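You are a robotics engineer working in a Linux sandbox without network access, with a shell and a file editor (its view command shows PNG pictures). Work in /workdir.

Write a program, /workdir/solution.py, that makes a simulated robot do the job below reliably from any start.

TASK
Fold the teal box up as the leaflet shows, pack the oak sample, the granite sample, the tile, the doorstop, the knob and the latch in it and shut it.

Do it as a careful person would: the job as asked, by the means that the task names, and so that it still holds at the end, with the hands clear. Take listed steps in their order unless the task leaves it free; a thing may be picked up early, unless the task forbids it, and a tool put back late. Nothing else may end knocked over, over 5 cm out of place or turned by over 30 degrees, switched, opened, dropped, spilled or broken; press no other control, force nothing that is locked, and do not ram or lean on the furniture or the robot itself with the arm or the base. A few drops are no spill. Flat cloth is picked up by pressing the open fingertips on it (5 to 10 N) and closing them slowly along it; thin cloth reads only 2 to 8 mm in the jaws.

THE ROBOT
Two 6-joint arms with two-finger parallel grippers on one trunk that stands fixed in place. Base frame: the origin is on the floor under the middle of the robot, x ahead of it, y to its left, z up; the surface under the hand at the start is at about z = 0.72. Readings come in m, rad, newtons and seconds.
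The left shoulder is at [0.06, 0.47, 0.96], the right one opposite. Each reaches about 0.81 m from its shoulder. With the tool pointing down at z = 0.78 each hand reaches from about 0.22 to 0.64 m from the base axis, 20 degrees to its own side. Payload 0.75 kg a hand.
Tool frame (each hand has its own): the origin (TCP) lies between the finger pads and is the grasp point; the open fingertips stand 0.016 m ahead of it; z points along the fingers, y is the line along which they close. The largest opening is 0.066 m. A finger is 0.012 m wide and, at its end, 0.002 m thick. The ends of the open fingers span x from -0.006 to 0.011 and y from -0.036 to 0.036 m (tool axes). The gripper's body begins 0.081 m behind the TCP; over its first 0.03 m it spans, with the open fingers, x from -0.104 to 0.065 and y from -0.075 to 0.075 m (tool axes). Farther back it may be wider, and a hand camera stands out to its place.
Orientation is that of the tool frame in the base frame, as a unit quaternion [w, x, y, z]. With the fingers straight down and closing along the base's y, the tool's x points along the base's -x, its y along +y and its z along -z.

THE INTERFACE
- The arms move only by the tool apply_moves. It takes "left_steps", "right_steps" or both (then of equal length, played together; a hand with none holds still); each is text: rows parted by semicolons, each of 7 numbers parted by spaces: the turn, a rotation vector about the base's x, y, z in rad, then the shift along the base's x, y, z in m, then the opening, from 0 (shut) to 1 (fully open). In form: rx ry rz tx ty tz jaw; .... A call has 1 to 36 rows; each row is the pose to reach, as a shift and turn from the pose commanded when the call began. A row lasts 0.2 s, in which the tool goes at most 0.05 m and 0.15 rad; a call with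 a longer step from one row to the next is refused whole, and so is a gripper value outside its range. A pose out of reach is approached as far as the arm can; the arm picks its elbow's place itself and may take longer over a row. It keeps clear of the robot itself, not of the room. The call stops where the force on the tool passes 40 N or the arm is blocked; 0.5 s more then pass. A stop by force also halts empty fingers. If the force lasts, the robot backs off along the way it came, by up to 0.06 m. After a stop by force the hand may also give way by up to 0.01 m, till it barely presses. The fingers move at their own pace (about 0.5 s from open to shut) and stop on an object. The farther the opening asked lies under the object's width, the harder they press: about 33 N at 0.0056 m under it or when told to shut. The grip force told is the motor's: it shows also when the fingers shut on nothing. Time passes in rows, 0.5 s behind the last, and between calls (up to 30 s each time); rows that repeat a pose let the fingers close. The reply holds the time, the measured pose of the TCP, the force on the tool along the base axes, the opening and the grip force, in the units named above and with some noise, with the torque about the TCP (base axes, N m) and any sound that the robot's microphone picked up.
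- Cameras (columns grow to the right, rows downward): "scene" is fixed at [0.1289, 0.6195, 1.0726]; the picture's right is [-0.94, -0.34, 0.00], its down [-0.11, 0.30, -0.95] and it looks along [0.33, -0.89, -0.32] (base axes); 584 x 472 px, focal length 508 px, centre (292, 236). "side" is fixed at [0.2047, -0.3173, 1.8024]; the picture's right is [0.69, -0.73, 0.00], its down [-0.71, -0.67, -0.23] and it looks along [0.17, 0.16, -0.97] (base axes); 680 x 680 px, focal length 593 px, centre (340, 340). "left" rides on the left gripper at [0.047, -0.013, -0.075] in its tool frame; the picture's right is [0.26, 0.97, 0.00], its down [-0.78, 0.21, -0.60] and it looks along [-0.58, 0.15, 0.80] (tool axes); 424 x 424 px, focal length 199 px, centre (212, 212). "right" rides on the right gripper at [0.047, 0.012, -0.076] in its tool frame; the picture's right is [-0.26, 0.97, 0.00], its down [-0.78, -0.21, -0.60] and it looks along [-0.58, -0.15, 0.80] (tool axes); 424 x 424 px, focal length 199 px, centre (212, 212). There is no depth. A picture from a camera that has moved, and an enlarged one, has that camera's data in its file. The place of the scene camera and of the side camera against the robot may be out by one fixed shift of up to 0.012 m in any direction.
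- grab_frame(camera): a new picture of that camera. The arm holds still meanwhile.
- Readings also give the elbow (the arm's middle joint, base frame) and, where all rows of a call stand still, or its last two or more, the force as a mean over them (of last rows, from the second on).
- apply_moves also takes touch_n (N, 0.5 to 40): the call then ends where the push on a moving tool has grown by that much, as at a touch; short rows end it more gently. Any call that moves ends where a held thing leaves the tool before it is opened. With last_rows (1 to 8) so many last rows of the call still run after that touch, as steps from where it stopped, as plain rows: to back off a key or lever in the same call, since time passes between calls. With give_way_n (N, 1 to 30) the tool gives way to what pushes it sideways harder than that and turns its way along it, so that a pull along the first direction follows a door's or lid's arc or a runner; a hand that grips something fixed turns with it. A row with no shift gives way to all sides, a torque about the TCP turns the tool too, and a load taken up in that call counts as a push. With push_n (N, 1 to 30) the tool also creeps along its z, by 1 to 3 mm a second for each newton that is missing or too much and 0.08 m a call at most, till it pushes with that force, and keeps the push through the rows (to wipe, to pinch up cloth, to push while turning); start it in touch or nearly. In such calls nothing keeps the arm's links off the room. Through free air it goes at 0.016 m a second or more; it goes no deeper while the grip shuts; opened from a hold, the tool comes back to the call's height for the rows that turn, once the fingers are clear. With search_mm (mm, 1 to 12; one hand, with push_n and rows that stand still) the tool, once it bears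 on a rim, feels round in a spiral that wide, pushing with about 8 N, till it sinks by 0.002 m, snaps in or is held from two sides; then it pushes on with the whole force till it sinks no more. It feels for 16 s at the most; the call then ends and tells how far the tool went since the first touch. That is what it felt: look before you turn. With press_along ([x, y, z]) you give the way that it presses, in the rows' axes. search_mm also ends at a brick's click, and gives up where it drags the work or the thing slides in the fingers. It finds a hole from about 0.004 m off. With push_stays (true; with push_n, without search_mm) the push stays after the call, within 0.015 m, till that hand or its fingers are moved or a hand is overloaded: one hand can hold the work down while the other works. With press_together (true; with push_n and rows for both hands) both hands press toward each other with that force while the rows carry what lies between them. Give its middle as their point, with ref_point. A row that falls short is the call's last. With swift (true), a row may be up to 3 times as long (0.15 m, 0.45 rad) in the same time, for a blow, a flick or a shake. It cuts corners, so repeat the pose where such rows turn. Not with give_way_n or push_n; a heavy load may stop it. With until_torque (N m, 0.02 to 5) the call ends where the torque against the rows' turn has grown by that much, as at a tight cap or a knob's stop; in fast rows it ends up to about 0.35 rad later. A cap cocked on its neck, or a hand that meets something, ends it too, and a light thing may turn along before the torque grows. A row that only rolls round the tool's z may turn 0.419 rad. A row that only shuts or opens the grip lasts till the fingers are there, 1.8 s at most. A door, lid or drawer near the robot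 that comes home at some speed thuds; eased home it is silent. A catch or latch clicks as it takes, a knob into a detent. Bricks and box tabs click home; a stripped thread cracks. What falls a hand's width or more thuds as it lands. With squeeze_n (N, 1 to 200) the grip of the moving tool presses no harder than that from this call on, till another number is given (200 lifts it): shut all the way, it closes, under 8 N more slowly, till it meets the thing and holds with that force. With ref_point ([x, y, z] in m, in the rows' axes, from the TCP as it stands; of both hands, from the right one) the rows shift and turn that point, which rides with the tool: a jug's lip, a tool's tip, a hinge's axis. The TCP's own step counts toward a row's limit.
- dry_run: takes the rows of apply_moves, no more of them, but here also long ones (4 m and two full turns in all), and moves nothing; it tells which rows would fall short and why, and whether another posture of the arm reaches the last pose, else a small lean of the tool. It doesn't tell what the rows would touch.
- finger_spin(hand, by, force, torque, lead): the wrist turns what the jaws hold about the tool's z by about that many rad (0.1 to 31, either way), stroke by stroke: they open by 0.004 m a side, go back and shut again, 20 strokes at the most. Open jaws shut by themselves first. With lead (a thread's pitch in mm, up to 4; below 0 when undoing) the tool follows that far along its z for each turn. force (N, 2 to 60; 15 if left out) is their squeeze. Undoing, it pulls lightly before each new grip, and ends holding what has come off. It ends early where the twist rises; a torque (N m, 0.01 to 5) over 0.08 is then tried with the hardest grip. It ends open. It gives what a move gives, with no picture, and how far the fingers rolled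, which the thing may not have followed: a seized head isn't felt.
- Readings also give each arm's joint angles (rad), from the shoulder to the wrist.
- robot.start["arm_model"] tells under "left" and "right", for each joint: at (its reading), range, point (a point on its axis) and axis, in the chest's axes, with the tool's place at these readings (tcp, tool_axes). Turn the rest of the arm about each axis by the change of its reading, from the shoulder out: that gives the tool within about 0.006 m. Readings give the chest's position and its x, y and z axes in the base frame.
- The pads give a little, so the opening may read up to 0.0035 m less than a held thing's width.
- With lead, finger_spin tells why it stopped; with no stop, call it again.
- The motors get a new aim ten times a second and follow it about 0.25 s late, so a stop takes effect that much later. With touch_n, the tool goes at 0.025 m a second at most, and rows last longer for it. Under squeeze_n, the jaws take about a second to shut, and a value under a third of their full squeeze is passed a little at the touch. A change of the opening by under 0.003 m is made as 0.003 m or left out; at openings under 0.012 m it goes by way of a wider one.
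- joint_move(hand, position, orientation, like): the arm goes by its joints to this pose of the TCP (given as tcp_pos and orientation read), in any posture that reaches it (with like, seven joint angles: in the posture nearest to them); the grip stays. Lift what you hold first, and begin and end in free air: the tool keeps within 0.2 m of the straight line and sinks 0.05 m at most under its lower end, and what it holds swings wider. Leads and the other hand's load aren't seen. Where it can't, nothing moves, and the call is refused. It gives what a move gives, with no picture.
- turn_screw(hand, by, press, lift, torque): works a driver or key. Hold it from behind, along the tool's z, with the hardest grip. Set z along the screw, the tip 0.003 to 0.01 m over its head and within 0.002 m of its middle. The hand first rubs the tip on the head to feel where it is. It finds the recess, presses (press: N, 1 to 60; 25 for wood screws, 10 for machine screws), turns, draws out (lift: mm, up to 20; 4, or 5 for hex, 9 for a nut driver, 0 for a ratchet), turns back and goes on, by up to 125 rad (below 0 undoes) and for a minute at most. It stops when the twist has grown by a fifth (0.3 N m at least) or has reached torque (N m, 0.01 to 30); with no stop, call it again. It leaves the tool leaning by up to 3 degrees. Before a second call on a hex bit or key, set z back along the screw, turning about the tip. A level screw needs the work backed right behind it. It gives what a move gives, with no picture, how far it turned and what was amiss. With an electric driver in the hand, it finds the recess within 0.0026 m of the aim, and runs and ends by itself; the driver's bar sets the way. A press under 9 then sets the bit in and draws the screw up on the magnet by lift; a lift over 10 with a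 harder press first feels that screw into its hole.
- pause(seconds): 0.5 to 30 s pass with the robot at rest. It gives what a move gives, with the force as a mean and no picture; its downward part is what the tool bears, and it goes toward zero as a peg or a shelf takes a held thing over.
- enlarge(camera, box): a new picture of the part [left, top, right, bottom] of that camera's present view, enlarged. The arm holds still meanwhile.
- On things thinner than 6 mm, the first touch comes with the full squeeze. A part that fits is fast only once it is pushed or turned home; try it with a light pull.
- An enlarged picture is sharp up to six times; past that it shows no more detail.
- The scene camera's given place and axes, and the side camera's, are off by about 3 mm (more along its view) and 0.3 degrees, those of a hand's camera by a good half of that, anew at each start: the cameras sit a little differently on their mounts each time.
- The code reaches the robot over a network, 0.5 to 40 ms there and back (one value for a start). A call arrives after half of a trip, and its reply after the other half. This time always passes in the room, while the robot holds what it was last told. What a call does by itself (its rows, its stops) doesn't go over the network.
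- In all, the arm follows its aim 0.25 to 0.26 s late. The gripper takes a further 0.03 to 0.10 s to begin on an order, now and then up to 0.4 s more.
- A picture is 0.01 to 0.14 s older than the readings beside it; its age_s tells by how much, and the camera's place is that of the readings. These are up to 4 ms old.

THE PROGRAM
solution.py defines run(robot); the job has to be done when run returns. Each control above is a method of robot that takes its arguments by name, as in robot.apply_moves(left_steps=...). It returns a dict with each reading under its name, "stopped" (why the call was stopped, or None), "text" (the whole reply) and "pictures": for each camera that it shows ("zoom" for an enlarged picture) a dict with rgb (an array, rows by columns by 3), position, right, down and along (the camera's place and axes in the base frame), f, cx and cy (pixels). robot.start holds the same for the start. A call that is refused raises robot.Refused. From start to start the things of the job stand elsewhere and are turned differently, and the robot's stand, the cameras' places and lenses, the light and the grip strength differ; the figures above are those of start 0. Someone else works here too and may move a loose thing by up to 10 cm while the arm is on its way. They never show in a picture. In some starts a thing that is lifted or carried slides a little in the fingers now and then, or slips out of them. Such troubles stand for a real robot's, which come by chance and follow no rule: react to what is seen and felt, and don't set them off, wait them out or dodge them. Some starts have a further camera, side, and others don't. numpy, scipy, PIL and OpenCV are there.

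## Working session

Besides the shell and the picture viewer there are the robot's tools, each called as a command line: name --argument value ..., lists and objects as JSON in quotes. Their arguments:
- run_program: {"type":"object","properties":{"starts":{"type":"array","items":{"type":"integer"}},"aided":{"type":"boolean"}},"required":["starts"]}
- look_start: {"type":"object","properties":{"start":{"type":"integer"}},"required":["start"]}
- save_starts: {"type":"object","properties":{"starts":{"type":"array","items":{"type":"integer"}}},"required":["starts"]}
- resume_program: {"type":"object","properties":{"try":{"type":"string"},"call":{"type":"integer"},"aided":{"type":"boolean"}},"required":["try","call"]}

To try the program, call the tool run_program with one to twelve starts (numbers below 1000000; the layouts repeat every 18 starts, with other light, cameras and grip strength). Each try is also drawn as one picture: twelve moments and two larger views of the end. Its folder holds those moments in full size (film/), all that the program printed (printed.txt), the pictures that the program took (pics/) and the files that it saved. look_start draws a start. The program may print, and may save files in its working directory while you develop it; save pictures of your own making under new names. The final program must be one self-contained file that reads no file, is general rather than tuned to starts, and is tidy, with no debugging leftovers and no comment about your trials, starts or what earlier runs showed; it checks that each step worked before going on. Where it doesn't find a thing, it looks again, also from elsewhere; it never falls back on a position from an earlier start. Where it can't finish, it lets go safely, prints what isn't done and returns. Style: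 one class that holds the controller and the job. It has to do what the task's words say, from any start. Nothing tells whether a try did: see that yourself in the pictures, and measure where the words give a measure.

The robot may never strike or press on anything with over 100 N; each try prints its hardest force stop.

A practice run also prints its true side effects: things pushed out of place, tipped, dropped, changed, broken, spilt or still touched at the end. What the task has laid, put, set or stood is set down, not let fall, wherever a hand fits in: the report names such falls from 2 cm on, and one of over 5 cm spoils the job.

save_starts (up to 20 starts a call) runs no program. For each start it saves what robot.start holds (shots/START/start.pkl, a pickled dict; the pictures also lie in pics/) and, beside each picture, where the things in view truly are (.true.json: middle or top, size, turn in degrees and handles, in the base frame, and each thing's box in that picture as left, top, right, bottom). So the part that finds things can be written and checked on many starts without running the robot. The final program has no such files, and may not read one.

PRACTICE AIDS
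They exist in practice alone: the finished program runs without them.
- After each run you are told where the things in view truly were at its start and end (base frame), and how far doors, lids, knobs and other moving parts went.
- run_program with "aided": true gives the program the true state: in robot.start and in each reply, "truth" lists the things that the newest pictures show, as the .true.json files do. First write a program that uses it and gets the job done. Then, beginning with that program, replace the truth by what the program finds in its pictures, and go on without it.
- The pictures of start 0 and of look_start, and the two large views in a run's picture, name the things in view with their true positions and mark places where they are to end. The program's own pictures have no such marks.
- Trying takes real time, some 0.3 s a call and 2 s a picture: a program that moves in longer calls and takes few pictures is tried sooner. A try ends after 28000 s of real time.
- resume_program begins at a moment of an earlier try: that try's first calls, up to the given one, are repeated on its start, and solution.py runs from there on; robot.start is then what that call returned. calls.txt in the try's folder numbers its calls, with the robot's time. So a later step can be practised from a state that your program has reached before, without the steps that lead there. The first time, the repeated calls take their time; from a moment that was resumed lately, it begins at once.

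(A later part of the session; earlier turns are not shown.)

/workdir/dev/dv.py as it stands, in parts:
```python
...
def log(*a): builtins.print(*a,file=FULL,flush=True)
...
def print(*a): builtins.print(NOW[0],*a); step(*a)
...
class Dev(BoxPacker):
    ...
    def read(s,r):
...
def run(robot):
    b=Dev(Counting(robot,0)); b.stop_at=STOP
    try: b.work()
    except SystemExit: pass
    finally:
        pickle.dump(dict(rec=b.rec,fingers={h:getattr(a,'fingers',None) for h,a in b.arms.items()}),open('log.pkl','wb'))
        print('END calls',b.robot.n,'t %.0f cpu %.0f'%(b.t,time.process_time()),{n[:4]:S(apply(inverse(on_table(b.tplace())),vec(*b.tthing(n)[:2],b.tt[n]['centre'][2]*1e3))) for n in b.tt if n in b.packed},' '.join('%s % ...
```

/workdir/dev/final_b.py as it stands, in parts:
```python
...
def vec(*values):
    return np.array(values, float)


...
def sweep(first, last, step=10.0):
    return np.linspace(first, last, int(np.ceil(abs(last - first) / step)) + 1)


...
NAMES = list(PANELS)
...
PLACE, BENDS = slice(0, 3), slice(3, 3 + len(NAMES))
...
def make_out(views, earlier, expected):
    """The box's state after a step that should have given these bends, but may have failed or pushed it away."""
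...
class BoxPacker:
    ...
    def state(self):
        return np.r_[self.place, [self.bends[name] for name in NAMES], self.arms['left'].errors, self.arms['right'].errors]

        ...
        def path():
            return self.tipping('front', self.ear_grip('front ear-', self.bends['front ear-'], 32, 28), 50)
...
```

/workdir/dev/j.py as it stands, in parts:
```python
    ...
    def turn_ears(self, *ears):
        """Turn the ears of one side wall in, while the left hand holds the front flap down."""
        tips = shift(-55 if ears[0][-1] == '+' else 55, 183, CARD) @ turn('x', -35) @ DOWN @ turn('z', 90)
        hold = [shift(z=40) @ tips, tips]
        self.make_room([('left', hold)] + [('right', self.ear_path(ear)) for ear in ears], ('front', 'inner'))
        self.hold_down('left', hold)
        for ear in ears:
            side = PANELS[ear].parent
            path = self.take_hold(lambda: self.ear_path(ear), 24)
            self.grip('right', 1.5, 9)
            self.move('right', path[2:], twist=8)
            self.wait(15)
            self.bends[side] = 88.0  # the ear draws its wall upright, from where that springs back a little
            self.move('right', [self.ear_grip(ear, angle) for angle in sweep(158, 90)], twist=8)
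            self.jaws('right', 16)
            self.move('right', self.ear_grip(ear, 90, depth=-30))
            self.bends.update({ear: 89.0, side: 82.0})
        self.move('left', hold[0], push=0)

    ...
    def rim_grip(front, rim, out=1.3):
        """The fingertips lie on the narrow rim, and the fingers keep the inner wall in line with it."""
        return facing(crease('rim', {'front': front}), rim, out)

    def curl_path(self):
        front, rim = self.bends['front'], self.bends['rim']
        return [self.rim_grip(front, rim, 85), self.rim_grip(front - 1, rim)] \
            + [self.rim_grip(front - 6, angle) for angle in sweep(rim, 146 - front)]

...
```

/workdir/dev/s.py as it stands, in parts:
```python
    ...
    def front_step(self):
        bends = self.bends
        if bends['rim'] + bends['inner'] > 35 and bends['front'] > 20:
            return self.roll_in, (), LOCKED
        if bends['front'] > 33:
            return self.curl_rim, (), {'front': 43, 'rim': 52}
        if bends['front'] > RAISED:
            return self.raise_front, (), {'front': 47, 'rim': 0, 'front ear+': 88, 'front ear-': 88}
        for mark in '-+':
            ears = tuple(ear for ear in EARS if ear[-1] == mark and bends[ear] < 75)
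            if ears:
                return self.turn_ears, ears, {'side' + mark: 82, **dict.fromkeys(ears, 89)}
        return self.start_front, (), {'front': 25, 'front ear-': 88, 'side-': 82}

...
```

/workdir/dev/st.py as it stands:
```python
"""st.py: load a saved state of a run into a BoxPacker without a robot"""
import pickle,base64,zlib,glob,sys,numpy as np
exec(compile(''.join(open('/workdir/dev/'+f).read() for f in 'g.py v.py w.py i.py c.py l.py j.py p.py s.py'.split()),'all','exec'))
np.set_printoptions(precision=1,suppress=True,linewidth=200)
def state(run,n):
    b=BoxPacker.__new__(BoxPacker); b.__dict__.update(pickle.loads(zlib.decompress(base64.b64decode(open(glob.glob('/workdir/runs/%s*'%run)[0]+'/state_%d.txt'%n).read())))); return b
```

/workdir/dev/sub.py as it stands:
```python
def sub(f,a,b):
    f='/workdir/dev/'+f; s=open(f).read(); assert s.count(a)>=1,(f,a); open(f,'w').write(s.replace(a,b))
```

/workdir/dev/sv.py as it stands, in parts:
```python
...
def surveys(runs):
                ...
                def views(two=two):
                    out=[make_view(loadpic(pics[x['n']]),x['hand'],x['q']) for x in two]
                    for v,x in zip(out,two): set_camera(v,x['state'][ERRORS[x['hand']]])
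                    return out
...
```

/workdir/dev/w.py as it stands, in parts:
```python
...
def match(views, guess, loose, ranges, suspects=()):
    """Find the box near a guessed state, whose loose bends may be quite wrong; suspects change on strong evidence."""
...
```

```bash
cd /workdir/dev && python3 - <<'E'
from sub import sub
sub('j.py','''    def curl_path(self):
        front, rim = self.bends['front'], self.bends['rim']
        return [self.rim_grip(front, rim, 85), self.rim_grip(front - 1, rim)] \\''','''    def curl_path(self):
        """The grip begins too deep, since the card slides out till the crease is at the fingertips, but never in."""
        front, rim = self.bends['front'], self.bends['rim']
        return [self.rim_grip(front, rim, 85), self.rim_grip(front - 1, rim, -3)] \\''')
sub('j.py',"for angle in sweep(158, 90)], twist=8)","for angle in sweep(146, 90)], twist=8)")
E
sed -n '/^def spreads/,/^def mount_shift/p' v.py w.py | head -120; grep -h "raise_front" ../runs/07[5-9]*/steps.txt ../runs/08[1-6]*/steps.txt | grep "front [0-9]*/\|rim [-0-9]*/\|rim [1-9][0-9]" | cut -c1-200
```

```text
def spreads(place, bends, arms):
    """Expected errors of a state; `arms` gives those of the joints and of the cameras' mounts."""
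    return np.maximum(np.r_[place, np.broadcast_to(bends, len(NAMES)), arms, arms], 1e-6)


UNKNOWN_ARM = np.r_[[0.02] * 6, 2.0, 2.0, 3.5, [0.003] * 3]
KNOWN_ARM = np.r_[[0.0015] * 3, [0.003] * 3, [0.0] * 6]
# Fingertips' x, sideways distance and height, and how the hand leans ahead and inward.
CALIBRATION_SPOTS = ((340, 220, 330, 0, 0), (440, 100, 220, -0.5, 0.5), (300, 30, 200, 0.6, 0), (450, 330, 200, 0, -0.6),
                     (290, 380, 200, 0.6, 0.3), (400, 150, 130, 0, 0.7), (330, 0, 150, -0.3, -0.6), (470, 200, 260, -0.8, 0))
FINGER_CORNERS = np.array([(6.5, -33.0, 0.0), (6.5, 33.0, 0.0)])


def usual_grey(views):
    """What stays dark in all of a hand's pictures is its own fingers."""
    return np.percentile([view.image.sum(2) for view in views], 70, axis=0).astype(np.float32)


def finger_mask(grey):
    dark = cv2.morphologyEx((grey < 0.5 * np.median(grey[:100])).astype(np.uint8), cv2.MORPH_OPEN, np.ones((3, 3)))
    dark[:130] = 0
    return cv2.dilate(dark, np.ones((3, 3))) > 0


def mount_shift(view, grey):
382 raise_front  w3.6 w2.9 | rim 23
457 raise_front  w4.2 w3.1 (475 err[0 3 0] rim 16/24 a[0.98 0.98]) | front 30
289 raise_front  w5.4 w2.4 (310 err[-11 -2 0] rim -9/1 a[0.97 0.97]) | front 46 fe- 88
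287 raise_front  w1.7 >[370 -340 0] (301 err[-9 -2 -1]  a[0.99 0.99]) w5.7 w2.7 (320 err[-10 -2 -1] rim -6/1 a[0.97 0.97]) | front 43 fe- 87
393 raise_front  w1.9 >[310 -360 0] w5.8 w3.0 (427 err[-1 2 0] rim -10/10 front 44/36 a[0.96 0.97]) | rim 10 front 36
260 raise_front  w1.9 >[400 -320 8] w2.6 w2.2 (296 err[-2 2 0] rim -1/18 a[0.99 0.97]) | front 28 rim 18
279 raise_front  w1.8 >[420 -340 8] (295 err[-10 -1 -1]  a[0.98 0.98]) w5.2 w2.8 (315 err[-11 0 -0] rim -10/3 a[0.95 0.95]) | front 40
305 raise_front  w1.8 >[340 -300 8] w5.0 w2.6 (339 err[0 3 -0] rim -10/1 a[0.98 0.98]) | front 42
333 raise_front  w3.0 w2.2 | front 32 rim 14
335 raise_front  w1.8 >[330 -320 0] (351 err[-6 8 0]  a[0.99 0.99]) w2.6 w2.2 (371 err[-6 8 1] front 49/26 rim -10/20 a[0.95 0.95]) | rim 20
384 raise_front  w1.9 >[320 -360 0] w5.1 w3.0 (418 err[-1 4 -0] rim -6/10 a[0.94 0.98]) | front 34 rim 10
```

```bash
cd /workdir/dev && sed -n '/^def search_bend/,/^def spreads/p' w.py | head -110; grep -n "^def " v.py w.py
```

```text
v.py:8:def make_maps():
v.py:19:def on_panel(index, points):
v.py:24:def make_edges(step=5.0):
v.py:38:def carries(name, other):
v.py:46:def make_view(picture, hand, q):
v.py:60:def set_camera(view, errors):
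v.py:65:def project(view, points):
v.py:70:def sight(view, pixels):
v.py:75:def on_level(view, pixels, height=0.0):
v.py:81:def pick(image, pixels):
v.py:87:def panel_frames(place, bends):
v.py:91:def pierce(frames, eye, rays):
v.py:99:def teal_edges(view, frames, inside=True):
v.py:123:def edge_offsets(view, edges, reach):
v.py:136:def screws(axes, points):
v.py:140:def joint_screws(hand, q):
v.py:144:def slopes(view, points, normals):
v.py:156:def state_frames(state):
v.py:160:def fit(views, start, prior, spread, reaches):
w.py:6:def search_place(views, bends, around, ranges, steps):
w.py:21:def spreads(place, bends, arms):
w.py:34:def usual_grey(views):
w.py:39:def finger_mask(grey):
w.py:45:def mount_shift(view, grey):
w.py:62:def agreement(views, frames, slack=3):
w.py:75:def merit(views, frames):
w.py:92:def probe(view, place):
w.py:101:def scan(views, state, name, toll):
w.py:112:def match(views, guess, loose, ranges, suspects=()):
w.py:135:def make_out(views, earlier, expected):
```

```bash
cd /workdir/dev && sed -n 62,149p w.py; cat t17.py | head -20; cat o.py
```

```text
def agreement(views, frames, slack=3):
    """Of the outline's points that can be judged, the share with teal inside and wood outside; and their number."""
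    sides = [np.zeros((0, 2))]
    for view in views:
        edges = teal_edges(view, frames, inside=False)
        if len(edges.points):
            reaches = np.maximum(2 * edges.scale, slack)[:, None] * (-1, 1)
            sides.append(pick(view.shows, edges.pixels[:, None] + reaches[..., None] * edges.normals[:, None]))
    sides = np.concatenate(sides)
    judged = sides[np.all(np.abs(sides) > 0.6, axis=1)]
    return ((judged[:, 0] > judged[:, 1] + 1).sum() + 1) / (len(judged) + 1), len(judged)


def merit(views, frames):
    """How well panels at these frames explain the views, by the teal that they cover and by their edges."""
    total = 0.0
    for view in views:
        total += PROBE_STEP ** 2 * view.probed @ np.isfinite(pierce(frames, view.camera[:3, 3], view.probes).min(0))
        edges = teal_edges(view, frames)
        if len(edges.points):
            lines = edges.pixels[:, None] + np.arange(-2, 5)[:, None] * edges.normals[:, None]
            teal, shows = pick(view.teal, lines), pick(view.shows, lines)
            fall = np.clip((teal[:, :2].max(1) - teal[:, 2:5].min(1)) / 0.14, 0, 1) * (teal[:, 0] > 0.1)
            total += 30 * (edges.scale * (np.abs(shows[:, 6]) > 0.6)) @ (fall - 0.4)
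    return total


PROBE_STEP = 4


def probe(view, place):
    """Choose the pixels by which `merit` judges a view."""
    pixels = grid_of(*(range(2, size, PROBE_STEP) for size in view.teal.shape[::-1]))
    shows = pick(view.shows, pixels[None])[0]
    x, y, _ = apply(inverse(on_table(place)), on_level(view, pixels)).T
    keep = (np.abs(shows) > 0.5) & (np.abs(x) < 300) & (y > -620) & (y < 330)
    view.probes, view.probed = sight(view, pixels[keep]), shows[keep]


def scan(views, state, name, toll):
    """Set one bend to the angle that explains the views best, if that gains more merit than the toll."""
    index = BENDS.start + NAMES.index(name)
    angles = np.r_[state[index], np.arange(0, 105, 4.0)]
    trials = np.tile(state, (len(angles), 1))
    trials[:, index] = angles
    scores = [merit(views, state_frames(trial)) for trial in trials] - 0.5 * np.abs(angles - state[index])
    scores[0] += toll
    return trials[scores.argmax()]


def match(views, guess, loose, ranges, suspects=()):
    """Find the box near a guessed state, whose loose bends may be quite wrong; suspects change on strong evidence."""
    for view in views:
        set_camera(view, guess[ERRORS[view.hand]])
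    state, bends = guess.copy(), np.array([20.0 if name in loose else 1.5 for name in NAMES])
    spread = spreads((30, 30, 10), bends * (np.arange(len(NAMES)) > 0), KNOWN_ARM)
    spread[ERRORS[views[0].hand]] /= 3
    state[PLACE] = search_place(views, dict(zip(NAMES, guess[BENDS])), guess[PLACE], ranges, np.divide(ranges, 6))
    prior = state.copy()
    state = fit(views, state, prior, spread, (14, 10, 6, 4))[0]
    for view in views:
        probe(view, state[PLACE])
    fitted = state
    for name in NAMES:
        if name in loose or name in suspects:
            state = scan(views, state, name, 0 if name in loose else 300)
    spread[state != fitted] = 20
    prior[BENDS] = np.where(spread > 5, state, prior)[BENDS]
    state = fit(views, state, prior, spread, (5, 3, 2, 2))[0]
    return SimpleNamespace(state=state, merit=merit(views, state_frames(state)),
                           agreement=agreement(views, state_frames(state))[0])


def make_out(views, earlier, expected):
    """The box's state after a step that should have given these bends, but may have failed or pushed it away."""
    guess = earlier.copy()
    guess[BENDS] = [expected.get(name, bend) for name, bend in zip(NAMES, earlier[BENDS])]
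    found, unbent = (match(views, start, expected, (42, 42, 12)) for start in (guess, earlier))
    if unbent.merit > found.merit + 130:
        found = unbent
    for start in (guess, earlier):
        if found.agreement < 0.85:
            found = max(found, match(views, start, expected, (150, 150, 42)), key=lambda result: result.merit)
    if found.agreement < 0.92:
        other = match(views, np.r_[found.state[:BENDS.stop], guess[BENDS.stop:]], expected, (24, 24, 6), NAMES[1:])
        if other.agreement > found.agreement + 0.05:
            found = other
    return found
from st import *
for R in sorted(glob.glob('/workdir/runs/07[67]_*'))[::2]:
    out={'left':[],'right':[]}
    for f in sorted(glob.glob(R+'/state_*')):
        b=state(R.split('/')[-1],int(f.split('_')[-1][:-4]))
        def approach(hand,path,width,frame=None,rolls=ROLLS):
            roll,q=b.choose_posture(hand,np.array(path),rolls); b.arms[hand].q=q-b.arms[hand].offset; b.arms[hand].roll=roll
        b.approach=approach; b.watch(); b.overlook('right',apply(b.box,vec(0,-50,0)))
        for h in out:
            lens=SimpleNamespace(hand=h,q=b.arms[h].q,**b.arms[h].lens); set_camera(lens,b.arms[h].errors)
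            px=project(lens,apply(b.box,rim_points(b.bends)))
            ins=np.all((px>2)&(px<421),1); free=ins&~b.arms[h].fingers[np.clip(px[:,1].astype(int),0,423),np.clip(px[:,0].astype(int),0,423)]
            out[h].append((lens.camera[2,1]<0 if h=='left' else lens.camera[0,1]>0,ins.mean(),free.mean()))
    for h in out:
        a=np.array(out[h],float); print(R[-7:],h,'upright %.2f inside mean %.2f min %.2f free mean %.2f min %.2f'%(a[:,0].mean(),a[:,1].mean(),a[:,1].min(),a[:,2].mean(),a[:,2].min()),end=' | ')
    print()
import json,glob,sys,os,time,pickle
from PIL import Image
for f_ in('g.py','v.py','w.py','i.py'):
    if os.path.exists('/workdir/dev/'+f_): exec(compile(open('/workdir/dev/'+f_).read(),f_,'exec'))
np.set_printoptions(precision=1,suppress=True,linewidth=200)
def loadpic(f):
    j=json.load(open(f[:-4]+'.json')); j['rgb']=np.array(Image.open(f).convert('RGB')); return j
def grid(ims,cols,out):
    H=max(i.shape[0] for i in ims); W=max(i.shape[1] for i in ims)
    ims=[np.pad(i,((0,H-i.shape[0]),(0,W-i.shape[1]),(0,0))) for i in ims]; ims+=[ims[0]*0]*(-len(ims)%cols)
    Image.fromarray(np.vstack([np.hstack(ims[i:i+cols]) for i in range(0,len(ims),cols)])).save(out)
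def draw(view,state,k=1.5,text=''):
    im=cv2.resize(np.clip(view.image,0,255).astype('u1'),None,fx=k,fy=k,interpolation=cv2.INTER_CUBIC)
    set_camera(view,state[ERRORS[view.hand]]); e=teal_edges(view,state_frames(state))
    if len(e.points):
        o,t=edge_offsets(view,e,2)
        for u,oo,tt,ol in zip(e.pixels,o,t,e.outline): cv2.circle(im,tuple(np.round((u+.5)*k-.5).astype(int)),1,((255,255,0) if ol else (255,255,255)) if tt and abs(oo)<1 else (255,0,0),-1)
    cv2.putText(im,text,(3,14),0,.5,(255,255,0),1)
    return im
```

```bash
cd /workdir/dev && grep -l "make_out" t*.py sv.py; cat sv.py
```

```text
t14.py
t15.py
"""recorded surveys, for offline checks"""
exec(open('/workdir/dev/o.py').read())
RUNS='056_start12 056_start3 057_start3 058_start1 058_start3 060_start5 064_start0 064_start10 064_start15 064_start2 065_start10 067_start43 073_start43 075_start36 075_start40 075_start48 075_start51 075_start53'.split()
def short(n): return n.replace('front e','fe').replace('back e','be').replace('ar','').replace('side','s').replace('wing','w')
def surveys(runs):
    for run in runs:
        R='/workdir/runs/'+run; L=pickle.load(open(R+'/log.pkl','rb')); rec=L['rec']; vs=[r for r in rec if 'n' in r]
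        pics=sorted(f for f in glob.glob(R+'/pics/*.png') if '/000_' not in f); pics=dict(zip([r['n'] for r in vs],pics[len(pics)-len(vs):]))
        for i,r in enumerate(rec):
            if 'survey' in r and i+2<len(rec) and 'n' in rec[i+1] and 'n' in rec[i+2]:
                two=rec[i+1:i+3]; t=two[1]
                truth=r['state'].copy(); truth[PLACE]=t['tplace']; truth[BENDS]=[t['tb'].get(n,0) for n in NAMES]
                earlier=r['state'].copy(); loose=r['survey'] or {}
                for k,n in enumerate(NAMES):
                    if n not in loose and abs(earlier[3+k]-truth[3+k])>6: earlier[3+k]=truth[3+k]
                def views(two=two):
                    out=[make_view(loadpic(pics[x['n']]),x['hand'],x['q']) for x in two]
                    for v,x in zip(out,two): set_camera(v,x['state'][ERRORS[x['hand']]])
                    return out
                yield SimpleNamespace(run=run,n=t['n'],views=views,earlier=earlier,loose=loose,truth=truth)
```

```bash
cd /workdir/dev && cat > t23.py <<'E'
"""raise_front surveys under other expectations"""
exec(open('sv.py').read())
runs=[os.path.basename(r) for r in sorted(glob.glob('/workdir/runs/07[5-9]_*')+glob.glob('/workdir/runs/08[156]_*')) if os.path.exists(r+'/log.pkl')]
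runs=runs[int(sys.argv[1])::2]
F,Rm=3+NAMES.index('front'),3+NAMES.index('rim')
for s in surveys(runs):
    if s.loose.get('front')!=47: continue
    out=[]
    for e in ({},{'front':38,'rim':10}):
        f=make_out(s.views(),s.earlier,{**s.loose,**e}); out.append('%3.0f %3.0f (%.2f %5.0f)'%(f.state[F],f.state[Rm],f.agreement,f.merit))
    print(s.run[4:].ljust(9),'true %3.0f %3.0f |'%(s.truth[F],s.truth[Rm]),' | '.join(out),flush=True)
E
export OMP_NUM_THREADS=1 OPENBLAS_NUM_THREADS=1; (timeout 550 python3 t23.py 0 > /tmp/a0.txt 2>&1 &  timeout 550 python3 t23.py 1 > /tmp/a1.txt 2>&1; wait); cat /tmp/a0.txt /tmp/a1.txt | awk '{d1=($6-$3)^2+($7-$4)^2; d2=($12-$3)^2+($13-$4)^2; print}' | head -60
```

```text
start48   true  36   8 |  34  10 (0.98 88677) |  36   9 (0.98 88595)
start53   true  46   1 |  48  -2 (0.98 89498) |  48  -2 (0.98 89520)
start55   true  39   4 |  40   4 (0.98 88605) |  40   4 (0.98 88605)
start60   true  39   0 |  38   1 (0.99 88022) |  38   1 (0.99 88022)
start63   true  40   1 |  39   1 (0.99 89340) |  39   1 (0.99 89356)
start64   true  40   1 |  40   1 (0.99 90526) |  39   1 (0.99 90508)
start67   true  44   0 |  45  -1 (0.99 86729) |  45  -1 (0.99 86728)
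start74   true  43   1 |  41  -0 (0.99 89981) |  39   2 (0.99 90008)
start77   true  40   4 |  39   3 (0.99 91004) |  38   5 (0.98 90952)
start82   true  41   0 |  41  -1 (0.98 91494) |  39   2 (0.98 91492)
start88   true  42   1 |  42   4 (0.96 93096) |  42   4 (0.96 93080)
start90   true  28  18 |  34  -1 (0.97 92722) |  31  15 (0.97 93331)
start92   true  36   8 |  34   7 (0.98 90755) |  34   7 (0.98 90752)
start94   true  41   0 |  39  -2 (0.98 91501) |  37   1 (0.98 91478)
start96   true  43   1 |  44   0 (0.97 92206) |  47 -13 (0.96 91806)
start98   true  42   1 |  43  -0 (0.97 91187) |  43  -0 (0.97 91187)
start108  true  42   0 |  42   3 (0.97 91965) |  42   3 (0.97 91965)
start111  true  42   1 |  40   7 (0.95 89362) |  45 -11 (0.95 89138)
start114  true  38   3 |  38   2 (0.99 90188) |  39   0 (0.99 90172)
start116  true  40   0 |  37   4 (0.97 93166) |  39  -1 (0.95 93024)
start118  true  26  20 |  49 -21 (0.95 91280) |  39   5 (0.96 91628)
start123  true  34  10 |  40  -6 (0.98 86903) |  37   7 (0.97 87032)
start40   true  42   1 |  41   4 (0.96 88490) |  41   4 (0.96 88520)
start51   true  25  23 |  31  14 (0.99 71706) |  31  14 (0.99 71706)
start51   true  26  23 |  31  14 (0.98 74798) |  31  14 (0.98 74782)
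start51   true  26  24 |  31  20 (0.98 71866) |  31  20 (0.98 71865)
start51   true  27  24 |  32  19 (0.98 70255) |  32  19 (0.98 70238)
start51   true  30  24 |  37  16 (0.98 67125) |  37  16 (0.98 67150)
start54   true  42   1 |  43  -2 (0.98 87921) |  43  -2 (0.98 87913)
start57   true  46   1 |  49  -9 (0.97 86417) |  46   1 (0.97 86857)
start62   true  41   0 |  40  -1 (0.99 89890) |  40  -0 (0.99 89880)
start65   true  39   0 |  41  -6 (0.97 90588) |  41  -6 (0.97 90574)
start68   true  38   6 |  37   9 (0.97 89592) |  37   9 (0.97 89606)
start76   true  42   1 |  42   1 (0.99 91417) |  40   4 (0.95 91527)
start79   true  43   1 |  45  -6 (0.97 91006) |  42   4 (0.98 91580)
start87   true  36  10 |  44 -15 (0.96 88823) |  39   7 (0.97 89188)
start89   true  40   1 |  39   1 (0.98 92548) |  39   2 (0.97 92961)
start91   true  40   0 |  40   0 (0.98 89748) |  40   1 (0.98 89748)
start93   true  40   3 |  45 -13 (0.95 87685) |  41   4 (0.95 88041)
start95   true  42   1 |  46 -10 (0.98 89985) |  40   3 (0.98 90034)
start97   true  42   1 |  42  -3 (0.97 90596) |  42  -3 (0.97 90595)
start99   true  37   0 |  39   6 (0.97 95494) |  40  -9 (0.95 93849)
start109  true  37   0 |  38  -2 (0.98 92812) |  36   2 (0.98 92814)
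start112  true  42   1 |  41   4 (0.98 94002) |  48 -18 (0.97 93720)
start115  true  42   0 |  39   1 (0.98 91010) |  39   2 (0.98 91010)
start117  true  42   1 |  43  -4 (0.98 91396) |  41   4 (0.97 91577)
```

```bash
cd /workdir/dev && python3 - <<'E'
from sub import sub
sub('w.py','''        if other.agreement > found.agreement + 0.05:
            found = other
''','''        if other.agreement > found.agreement + 0.05:
            found = other
    front, rim = (BENDS.start + NAMES.index(name) for name in ('front', 'rim'))
    if 'rim' in expected and found.state[rim] < -4:  # a rim bent inward on a lower wall looks much the same
        mirrored = np.r_[found.state[:BENDS.stop], guess[BENDS.stop:]]
        mirrored[[front, rim]] += vec(1, -2) * mirrored[rim]
        found = max(found, match(views, mirrored, expected, (12, 12, 3)), key=lambda result: result.merit)
''')
sub('t23.py',"for e in ({},{'front':38,'rim':10}):","for e in ({'front':44,'rim':2},):")
E
export OMP_NUM_THREADS=1 OPENBLAS_NUM_THREADS=1; (timeout 550 python3 t23.py 0 > /tmp/a0.txt 2>&1 &  timeout 550 python3 t23.py 1 > /tmp/a1.txt 2>&1; wait); cat /tmp/a0.txt /tmp/a1.txt | awk '{d=($6-$3)^2+($7-$4)^2; n++; s+=d; if (d>30) print} END{print n, sqrt(s/n)}'
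```

```text
start90   true  28  18 |  34  -1 (0.97 92722)
start96   true  43   1 |  46 -10 (0.99 91900)
start116  true  40   0 |  36   6 (0.97 93117)
start118  true  26  20 |  39   5 (0.96 91609)
start123  true  34  10 |  40  -6 (0.98 86903)
start51   true  25  23 |  31  14 (0.99 71706)
start51   true  26  23 |  31  14 (0.98 74782)
start51   true  26  24 |  31  20 (0.98 71865)
start51   true  27  24 |  32  19 (0.98 70223)
start51   true  30  24 |  37  16 (0.99 67150)
start65   true  39   0 |  42  -7 (0.97 90601)
start95   true  42   1 |  44  -7 (0.98 90035)
46 6.64144
```

```bash
cd /workdir/dev && python3 - <<'E'
from sub import sub
sub('s.py',"{'front': 47, 'rim': 0, 'front ear+'","{'front': 44, 'rim': 2, 'front ear+'")
E
./mk dev FAULTS
```

```text
(no output)
```

run_program --starts '[119,120,121,122,124]' --aided true

```text
start 119: the program ran to its end; ended at 1489 s after 794 calls; force stops 0; side effects: none; picture: runs/093_start119/film.png
truly, at the start (base frame, m): teal box middle [0.365, -0.251, 0.721], turned 151.0 degrees; oak sample middle [0.39, 0.074, 0.729], turned 87.0 degrees; teal box inside top [0.364, -0.253, 0.723], turned 151.0 degrees; granite sample middle [0.578, -0.038, 0.729], turned -91.0 degrees; tile middle [0.417, 0.19, 0.729], turned -106.0 degrees; doorstop middle [0.28, 0.011, 0.731], turned 17.0 degrees; knob middle [0.53, 0.16, 0.731], turned 85.0 degrees; latch middle [0.268, 0.098, 0.73], turned 92.0 degrees; teal box front wall middle [0.426, -0.14, 0.721], turned to -0.0 degrees (shut 90.0, open 0.0); teal box right side middle [0.259, -0.193, 0.721], turned to 0.0 degrees (shut 90.0, open 0.0); teal box wall top middle [0.439, -0.116, 0.721], turned to -0.0 degrees (shut 90.0, open 0.0); teal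 box right front ear middle [0.32, -0.081, 0.721], turned to -0.0 degrees (shut 90.0, open 0.0); teal box inner wall middle [0.452, -0.092, 0.721], turned to 0.0 degrees (shut 90.0, open 0.0); teal box left side middle [0.472, -0.309, 0.721], turned to 0.0 degrees (shut 90.0, open 0.0); teal box left front ear middle [0.532, -0.197, 0.721], turned to -0.0 degrees (shut 90.0, open 0.0); teal box back wall middle [0.305, -0.362, 0.721], turned to -0.0 degrees (shut 90.0, open 0.0)
truly, at the end (base frame, m): teal box middle [0.346, -0.072, 0.721], turned -157.0 degrees; oak sample middle [0.377, -0.016, 0.732], turned -69.0 degrees; granite sample middle [0.332, -0.149, 0.732], turned -66.0 degrees; tile middle [0.283, -0.055, 0.732], turned -66.0 degrees; doorstop middle [0.418, -0.107, 0.734], turned 101.0 degrees; knob middle [0.401, -0.068, 0.734], turned 17.0 degrees; latch middle [0.349, -0.076, 0.733], turned -66.0 degrees; teal box right back ear middle [0.321, -0.189, 0.746], turned to 91.6 degrees (shut 90.0, open 0.0); teal box back wall middle [0.387, -0.167, 0.746], turned to 87.6 degrees (shut 90.0, open 0.0); teal box right lid wing middle [0.263, -0.111, 0.753], turned to 89.5 degrees (shut 90.0, open 0.0); teal box right side middle [0.257, -0.11, 0.746], turned to 89.5 degrees (shut 90.0, open 0.0); teal box left back ear middle [0.448, -0.135, 0.746], turned to 91.5 degrees (shut 90.0, open 0.0); teal box lid middle [0.349, -0.079, 0.772], turned to 91.4 degrees (shut 90.0, open 0.0)
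truly, parts that move: teal box front wall turns from 90 (shut) to 0 (open) degrees: -0 at the start, -1.7 to 90.5 on the way, 89.5 at the end; teal box right side turns from 90 (shut) to 0 (open) degrees: 0 at the start, -0.1 to 138.2 on the way, 89.5 at the end; teal box wall top turns from 90 (shut) to 0 (open) degrees: -0 at the start, -0.2 to 103.2 on the way, 81.5 at the end; teal box right front ear turns from 90 (shut) to 0 (open) degrees: -0 at the start, -5.8 to 156.7 on the way, 89.6 at the end; teal box inner wall turns from 90 (shut) to 0 (open) degrees: 0 at the start, 0 to 109.8 on the way, 97.5 at the end; teal box left side turns from 90 (shut) to 0 (open) degrees: 0 at the start, -0.1 to 138.9 on the way, 88.6 at the end; teal box left front ear turns from 90 (shut) to 0 (open) degrees: -0 at the start, -6.6 to 158.2 on the way, 89.6 at the end; teal box back wall turns from 90 (shut) to 0 (open) degrees: -0 at the start, -1 to 87.6 on the way, 87.6 at the end
136 raise side did not work: TEST FAULT 142 _run_code:88 raise_side:1461 take_hold:1393
295 start front did not work: TEST FAULT 317 _run_code:88 start_front:1545 take_hold:1393
611 pack did not work: TEST FAULT 617 pack:1871 move_thing:1808 lift_over:1824
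749 The box is folded, packed and shut.
749 END calls 794 t 1489 cpu 124 {'oak ': '50 39 12', 'gran': '-43 -65 12', 'tile': '-51 40 12', 'door': '53 -60 14', 'knob': '52 -18 14', 'latc': '1 -5 13'} front 90 back 88 lid 91 tuck 88 w+ 89 w- 90

start 120: the program ran to its end; ended at 1342 s after 857 calls; force stops 1, the hardest at 44 N; side effects: none; picture: runs/093_start120/film.png
truly, at the start (base frame, m): teal box middle [0.439, -0.276, 0.721], turned 171.0 degrees; oak sample middle [0.517, -0.016, 0.729], turned 8.0 degrees; teal box inside top [0.439, -0.278, 0.723], turned 171.0 degrees; granite sample middle [0.381, 0.088, 0.729], turned 100.0 degrees; tile middle [0.59, 0.135, 0.729], turned 67.0 degrees; doorstop middle [0.272, 0.023, 0.731], turned -35.0 degrees; knob middle [0.4, 0.258, 0.731], turned 57.0 degrees; latch middle [0.299, 0.174, 0.73], turned 3.0 degrees; teal box right front ear middle [0.341, -0.131, 0.721], turned to -0.0 degrees (shut 90.0, open 0.0); teal box front wall middle [0.46, -0.151, 0.721], turned to -0.0 degrees (shut 90.0, open 0.0); teal box wall top middle [0.464, -0.124, 0.721], turned to -0.0 degrees (shut 90.0, open 0.0); teal box right side middle [0.32, -0.257, 0.721], turned to 0.0 degrees (shut 90.0, open 0.0); teal box inner wall middle [0.469, -0.097, 0.721], turned to 0.0 degrees (shut 90.0, open 0.0); teal box left front ear middle [0.579, -0.17, 0.721], turned to -0.0 degrees (shut 90.0, open 0.0); teal box left side middle [0.559, -0.296, 0.721], turned to 0.0 degrees (shut 90.0, open 0.0); teal box right back ear middle [0.3, -0.381, 0.721], turned to 0.0 degrees (shut 90.0, open 0.0)
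truly, at the end (base frame, m): teal box middle [0.349, -0.032, 0.721], turned 179.0 degrees; oak sample middle [0.301, -0.083, 0.732], turned 89.0 degrees; teal box inside top [0.349, -0.033, 0.723], turned 179.0 degrees; granite sample middle [0.299, 0.013, 0.732], turned -92.0 degrees; tile middle [0.356, 0.155, 0.729], turned -1.0 degrees; doorstop middle [0.396, -0.087, 0.734], turned 45.0 degrees; knob middle [0.4, -0.041, 0.734], turned 177.0 degrees; latch middle [0.354, -0.031, 0.733], turned 88.0 degrees; teal box lid flap middle [0.341, -0.377, 0.818], turned to 0.1 degrees (shut 90.0, open 0.0); teal box right lid wing middle [0.232, -0.269, 0.777], turned to 0.3 degrees (shut 90.0, open 0.0); teal box lid middle [0.344, -0.268, 0.776], turned to -1.9 degrees (shut 90.0, open 0.0); teal box left lid wing middle [0.455, -0.274, 0.777], turned to 0.3 degrees (shut 90.0, open 0.0); teal box back wall middle [0.346, -0.156, 0.731], turned to 23.1 degrees (shut 90.0, open 0.0); teal box right back ear middle [0.277, -0.128, 0.747], turned to 90.1 degrees (shut 90.0, open 0.0); teal box left back ear middle [0.416, -0.132, 0.747], turned to 89.4 degrees (shut 90.0, open 0.0); teal box wall top middle [0.351, 0.067, 0.771], turned to 83.4 degrees (shut 90.0, open 0.0)
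truly, parts that move: teal box right front ear turns from 90 (shut) to 0 (open) degrees: -0 at the start, -9.6 to 158.1 on the way, 89.8 at the end; teal box front wall turns from 90 (shut) to 0 (open) degrees: -0 at the start, -3 to 90.5 on the way, 89.5 at the end; teal box wall top turns from 90 (shut) to 0 (open) degrees: -0 at the start, -0.1 to 108.5 on the way, 83.4 at the end; teal box right side turns from 90 (shut) to 0 (open) degrees: 0 at the start, -0.5 to 139.8 on the way, 88.8 at the end; teal box inner wall turns from 90 (shut) to 0 (open) degrees: 0 at the start, 0 to 108.9 on the way, 95.7 at the end; teal box left front ear turns from 90 (shut) to 0 (open) degrees: -0 at the start, -6.8 to 157.5 on the way, 89.9 at the end; teal box left side turns from 90 (shut) to 0 (open) degrees: 0 at the start, 0 to 139.2 on the way, 88.7 at the end; teal box right back ear turns from 90 (shut) to 0 (open) degrees: 0 at the start, -8.3 to 158.3 on the way, 90.1 at the end
103 tip ear did not work: TEST FAULT 110 _run_module_as_main:203 _run_code:88 tip_ear:1425
115 tip ear did not work: TEST FAULT 122 _run_module_as_main:203 _run_code:88 tip_ear:1425
127 tip ear did not work: TEST FAULT 134 _run_module_as_main:203 _run_code:88 tip_ear:1435
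141 tip ear did not work: TEST FAULT 148 _run_module_as_main:203 _run_code:88 tip_ear:1425
191 stand side did not work: TEST FAULT 202 _run_module_as_main:203 _run_code:88 stand_side:1494
339 raise front did not work: TEST FAULT 368 _run_module_as_main:203 _run_code:88 raise_front:1563
372 curl rim did not work: TEST FAULT 383 _run_module_as_main:203 _run_code:88 curl_rim:1585
578 pack did not work: TEST FAULT 619 pack:1871 move_thing:1808 lift_over:1846
658 pack did not work: TEST FAULT 672 pack:1871 move_thing:1808 lift_over:1829
770 pack did not work: stopped in row 8 (left hand): the held thing left the tool; the commanded pose is now the measured one
833 Not done (pack keeps failing): the box is not shut; not packed: tile.
833 END calls 857 t 1342 cpu 76 {'oak ': '-47 -52 12', 'gran': '-51 44 12', 'door': '48 -54 14', 'knob': '51 -8 14', 'latc': '5 1 13'} front 90 back 23 lid -2 tuck 0 w+ 0 w- 0

start 121: the program ran to its end; ended at 1388 s after 725 calls; force stops 0; side effects: none; picture: runs/093_start121/film.png
truly, at the start (base frame, m): teal box middle [0.326, -0.139, 0.721], turned 173.0 degrees; oak sample middle [0.314, 0.246, 0.729], turned -37.0 degrees; teal box inside top [0.326, -0.141, 0.723], turned 173.0 degrees; granite sample middle [0.413, 0.164, 0.729], turned 97.0 degrees; tile middle [0.571, 0.258, 0.729], turned 13.0 degrees; doorstop middle [0.332, 0.104, 0.731], turned -41.0 degrees; knob middle [0.638, 0.171, 0.731], turned -11.0 degrees; latch middle [0.508, 0.18, 0.73], turned -174.0 degrees; teal box front wall middle [0.341, -0.014, 0.721], turned to -0.0 degrees (shut 90.0, open 0.0); teal box wall top middle [0.344, 0.014, 0.721], turned to -0.0 degrees (shut 90.0, open 0.0); teal box right front ear middle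 [0.221, 0.001, 0.721], turned to -0.0 degrees (shut 90.0, open 0.0); teal box inner wall middle [0.347, 0.041, 0.721], turned to 0.0 degrees (shut 90.0, open 0.0); teal box right side middle [0.206, -0.125, 0.721], turned to 0.0 degrees (shut 90.0, open 0.0); teal box left front ear middle [0.461, -0.027, 0.721], turned to -0.0 degrees (shut 90.0, open 0.0); teal box left side middle [0.446, -0.154, 0.721], turned to 0.0 degrees (shut 90.0, open 0.0); teal box back wall middle [0.311, -0.265, 0.721], turned to -0.0 degrees (shut 90.0, open 0.0)
truly, at the end (base frame, m): teal box middle [0.347, -0.096, 0.721], turned -172.0 degrees; oak sample middle [0.308, -0.156, 0.732], turned 97.0 degrees; teal box inside top [0.347, -0.098, 0.723], turned -172.0 degrees; granite sample middle [0.391, -0.047, 0.732], turned -82.0 degrees; tile middle [0.294, -0.065, 0.732], turned 97.0 degrees; doorstop middle [0.408, -0.148, 0.734], turned -171.0 degrees; knob middle [0.403, -0.104, 0.734], turned -53.0 degrees; latch middle [0.35, -0.111, 0.733], turned 97.0 degrees; teal box right back ear middle [0.293, -0.204, 0.746], turned to 89.6 degrees (shut 90.0, open 0.0); teal box back wall middle [0.362, -0.197, 0.746], turned to 89.2 degrees (shut 90.0, open 0.0); teal box left back ear middle [0.43, -0.183, 0.746], turned to 89.9 degrees (shut 90.0, open 0.0); teal box lid middle [0.348, -0.102, 0.768], turned to 92.2 degrees (shut 90.0, open 0.0); teal box right lid wing middle [0.256, -0.112, 0.749], turned to 90.1 degrees (shut 90.0, open 0.0); teal box right side middle [0.251, -0.11, 0.746], turned to 89.3 degrees (shut 90.0, open 0.0)
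truly, parts that move: teal box front wall turns from 90 (shut) to 0 (open) degrees: -0 at the start, -1.5 to 90.5 on the way, 89.5 at the end; teal box wall top turns from 90 (shut) to 0 (open) degrees: -0 at the start, -0.1 to 102.7 on the way, 81.1 at the end; teal box right front ear turns from 90 (shut) to 0 (open) degrees: -0 at the start, -6.2 to 157.9 on the way, 89.6 at the end; teal box inner wall turns from 90 (shut) to 0 (open) degrees: 0 at the start, 0 to 108.8 on the way, 98 at the end; teal box right side turns from 90 (shut) to 0 (open) degrees: 0 at the start, -1.1 to 138.6 on the way, 89.3 at the end; teal box left front ear turns from 90 (shut) to 0 (open) degrees: -0 at the start, -6.7 to 157.8 on the way, 89.6 at the end; teal box left side turns from 90 (shut) to 0 (open) degrees: 0 at the start, -0.1 to 138.9 on the way, 88.6 at the end; teal box back wall turns from 90 (shut) to 0 (open) degrees: -0 at the start, -0.8 to 89.2 on the way, 89.2 at the end
41 tip ear did not work: TEST FAULT 58 _run_module_as_main:203 _run_code:88 tip_ear:1440
352 curl rim did not work: the box is not where it was
614 bend wing did not work: TEST FAULT 623 make_room:1201 slide:2139 slide:1183
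629 bend wing did not work: TEST FAULT 642 _run_code:88 bend_wing:1901 bend_flap:1883
648 bend wing did not work: TEST FAULT 658 _run_code:88 bend_wing:1901 bend_flap:1881
679 The box is folded, packed and shut.
679 END calls 725 t 1388 cpu 96 {'oak ': '-47 -54 12', 'gran': '50 42 12', 'tile': '-48 38 12', 'door': '53 -60 14', 'knob': '54 -16 14', 'latc': '1 -15 13'} front 90 back 89 lid 92 tuck 88 w+ 88 w- 90

start 122: the program ran to its end; ended at 1436 s after 757 calls; force stops 0; side effects: none; picture: runs/093_start122/film.png
truly, at the start (base frame, m): teal box middle [0.434, -0.181, 0.721], turned 165.0 degrees; oak sample middle [0.413, 0.267, 0.729], turned -163.0 degrees; teal box inside top [0.433, -0.183, 0.723], turned 165.0 degrees; granite sample middle [0.392, 0.109, 0.729], turned -40.0 degrees; tile middle [0.658, 0.203, 0.729], turned -133.0 degrees; doorstop middle [0.255, 0.069, 0.731], turned -8.0 degrees; knob middle [0.419, 0.196, 0.731], turned -73.0 degrees; latch middle [0.272, 0.233, 0.73], turned 16.0 degrees; teal box right side middle [0.316, -0.15, 0.721], turned to 0.0 degrees (shut 90.0, open 0.0); teal box right front ear middle [0.349, -0.027, 0.721], turned to -0.0 degrees (shut 90.0, open 0.0); teal box front wall middle [0.466, -0.059, 0.721], turned to -0.0 degrees (shut 90.0, open 0.0); teal box right back ear middle [0.285, -0.272, 0.721], turned to 0.0 degrees (shut 90.0, open 0.0); teal box inner wall middle [0.48, -0.006, 0.721], turned to 0.0 degrees (shut 90.0, open 0.0); teal box wall top middle [0.473, -0.032, 0.721], turned to -0.0 degrees (shut 90.0, open 0.0); teal box back wall middle [0.401, -0.303, 0.721], turned to -0.0 degrees (shut 90.0, open 0.0); teal box left side middle [0.551, -0.212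, 0.721], turned to 0.0 degrees (shut 90.0, open 0.0)
truly, at the end (base frame, m): teal box middle [0.34, -0.101, 0.721], turned -172.0 degrees; oak sample middle [0.284, -0.064, 0.732], turned -82.0 degrees; teal box inside top [0.34, -0.102, 0.723], turned -172.0 degrees; granite sample middle [0.382, -0.054, 0.732], turned 97.0 degrees; tile middle [0.3, -0.158, 0.732], turned 100.0 degrees; doorstop middle [0.399, -0.155, 0.734], turned -91.0 degrees; knob middle [0.396, -0.108, 0.734], turned 26.0 degrees; latch middle [0.341, -0.108, 0.733], turned 97.0 degrees; teal box right back ear middle [0.285, -0.207, 0.746], turned to 91.3 degrees (shut 90.0, open 0.0); teal box back wall middle [0.354, -0.202, 0.746], turned to 87.6 degrees (shut 90.0, open 0.0); teal box left back ear middle [0.422, -0.188, 0.746], turned to 91.3 degrees (shut 90.0, open 0.0); teal box lid middle [0.341, -0.108, 0.772], turned to 91.5 degrees (shut 90.0, open 0.0); teal box right lid wing middle [0.249, -0.117, 0.753], turned to 89.8 degrees (shut 90.0, open 0.0); teal box right side middle [0.244, -0.114, 0.746], turned to 89.5 degrees (shut 90.0, open 0.0)
truly, parts that move: teal box right side turns from 90 (shut) to 0 (open) degrees: 0 at the start, -0.7 to 138.8 on the way, 89.5 at the end; teal box right front ear turns from 90 (shut) to 0 (open) degrees: -0 at the start, -6.5 to 158.1 on the way, 89.6 at the end; teal box front wall turns from 90 (shut) to 0 (open) degrees: -0 at the start, -2 to 91 on the way, 89.5 at the end; teal box right back ear turns from 90 (shut) to 0 (open) degrees: 0 at the start, -7.2 to 158.3 on the way, 91.3 at the end; teal box inner wall turns from 90 (shut) to 0 (open) degrees: 0 at the start, 0 to 109.9 on the way, 98.2 at the end; teal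 box wall top turns from 90 (shut) to 0 (open) degrees: -0 at the start, -0.2 to 103.5 on the way, 80.9 at the end; teal box back wall turns from 90 (shut) to 0 (open) degrees: -0 at the start, -1.1 to 87.6 on the way, 87.6 at the end; teal box left side turns from 90 (shut) to 0 (open) degrees: 0 at the start, 0 to 140.1 on the way, 88.6 at the end
228 turn ears did not work: TEST FAULT 257 _run_module_as_main:203 _run_code:88 turn_ears:1521
344 roll in did not work: TEST FAULT 365 _run_code:88 roll_in:1600 hold_down:1398
469 pack did not work: TEST FAULT 492 pack:1871 move_thing:1808 lift_over:1837
574 pack did not work: stopped in row 6 (left hand): the held thing left the tool; the commanded pose is now the measured one
712 The box is folded, packed and shut.
712 END calls 757 t 1436 cpu 97 {'oak ': '-50 44 12', 'gran': '48 41 12', 'tile': '-48 -51 12', 'door': '51 -62 14', 'knob': '54 -15 14', 'latc': '0 -7 13'} front 90 back 88 lid 92 tuck 88 w+ 89 w- 90

start 124: the program ran to its end; ended at 1522 s after 773 calls; force stops 0; side effects: none; picture: runs/093_start124/film.png
truly, at the start (base frame, m): teal box middle [0.396, -0.306, 0.721], turned -173.0 degrees; oak sample middle [0.448, 0.24, 0.729], turned -105.0 degrees; teal box inside top [0.396, -0.308, 0.723], turned -173.0 degrees; granite sample middle [0.538, 0.023, 0.729], turned 152.0 degrees; tile middle [0.602, 0.108, 0.729], turned 159.0 degrees; doorstop middle [0.269, 0.156, 0.731], turned -161.0 degrees; knob middle [0.438, 0.008, 0.731], turned 64.0 degrees; latch middle [0.454, 0.1, 0.73], turned -173.0 degrees; teal box front wall middle [0.382, -0.181, 0.721], turned to -0.0 degrees (shut 90.0, open 0.0); teal box wall top middle [0.378, -0.153, 0.721], turned to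 -0.0 degrees (shut 90.0, open 0.0); teal box inner wall middle [0.375, -0.126, 0.721], turned to 0.0 degrees (shut 90.0, open 0.0); teal box left front ear middle [0.502, -0.166, 0.721], turned to -0.0 degrees (shut 90.0, open 0.0); teal box right front ear middle [0.261, -0.193, 0.721], turned to -0.0 degrees (shut 90.0, open 0.0); teal box left side middle [0.516, -0.292, 0.721], turned to 0.0 degrees (shut 90.0, open 0.0); teal box right side middle [0.276, -0.32, 0.721], turned to 0.0 degrees (shut 90.0, open 0.0); teal box back wall middle [0.41, -0.432, 0.721], turned to -0.0 degrees (shut 90.0, open 0.0)
truly, at the end (base frame, m): teal box middle [0.344, -0.098, 0.721], turned -173.0 degrees; oak sample middle [0.387, -0.053, 0.732], turned 95.0 degrees; teal box inside top [0.344, -0.1, 0.723], turned -173.0 degrees; granite sample middle [0.303, -0.148, 0.732], turned 96.0 degrees; tile middle [0.29, -0.061, 0.732], turned 96.0 degrees; doorstop middle [0.405, -0.153, 0.734], turned -35.0 degrees; knob middle [0.397, -0.108, 0.734], turned -109.0 degrees; latch middle [0.345, -0.108, 0.733], turned 95.0 degrees; teal box right back ear middle [0.287, -0.203, 0.746], turned to 91.0 degrees (shut 90.0, open 0.0); teal box back wall middle [0.356, -0.199, 0.746], turned to 89.2 degrees (shut 90.0, open 0.0); teal box left back ear middle [0.425, -0.187, 0.746], turned to 91.3 degrees (shut 90.0, open 0.0); teal box lid middle [0.345, -0.104, 0.767], turned to 92.8 degrees (shut 90.0, open 0.0); teal box right lid wing middle [0.253, -0.112, 0.748], turned to 89.0 degrees (shut 90.0, open 0.0); teal box right side middle [0.248, -0.11, 0.746], turned to 89.5 degrees (shut 90.0, open 0.0)
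truly, parts that move: teal box front wall turns from 90 (shut) to 0 (open) degrees: -0 at the start, -0.3 to 91 on the way, 89.5 at the end; teal box wall top turns from 90 (shut) to 0 (open) degrees: -0 at the start, -0.1 to 107.3 on the way, 81 at the end; teal box inner wall turns from 90 (shut) to 0 (open) degrees: 0 at the start, 0 to 109.3 on the way, 98.1 at the end; teal box left front ear turns from 90 (shut) to 0 (open) degrees: -0 at the start, -9 to 157.4 on the way, 89.6 at the end; teal box right front ear turns from 90 (shut) to 0 (open) degrees: -0 at the start, -5.6 to 158.3 on the way, 89.6 at the end; teal box left side turns from 90 (shut) to 0 (open) degrees: 0 at the start, -0.3 to 139.6 on the way, 88.6 at the end; teal box right side turns from 90 (shut) to 0 (open) degrees: 0 at the start, -0.4 to 138.1 on the way, 89.5 at the end; teal box back wall turns from 90 (shut) to 0 (open) degrees: -0 at the start, -1 to 89.2 on the way, 89.2 at the end
169 turn ears did not work: TEST FAULT 190 _run_code:88 turn_ears:1513 hold_down:1398
371 roll in did not work: TEST FAULT 383 make_room:1200 __exit__:148 holding_side:1142
440 roll in did not work: TEST FAULT 448 roll_in:1600 hold_down:1399 press:976
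713 bend tuck did not work: TEST FAULT 721 _run_code:88 bend_tuck:1909 bend_flap:1881
727 The box is folded, packed and shut.
727 END calls 773 t 1522 cpu 121 {'oak ': '48 39 12', 'gran': '-47 -45 12', 'tile': '-49 43 12', 'door': '54 -62 14', 'knob': '51 -16 14', 'latc': '0 -10 13'} front 90 back 89 lid 93 tuck 87 w+ 89 w- 89
```

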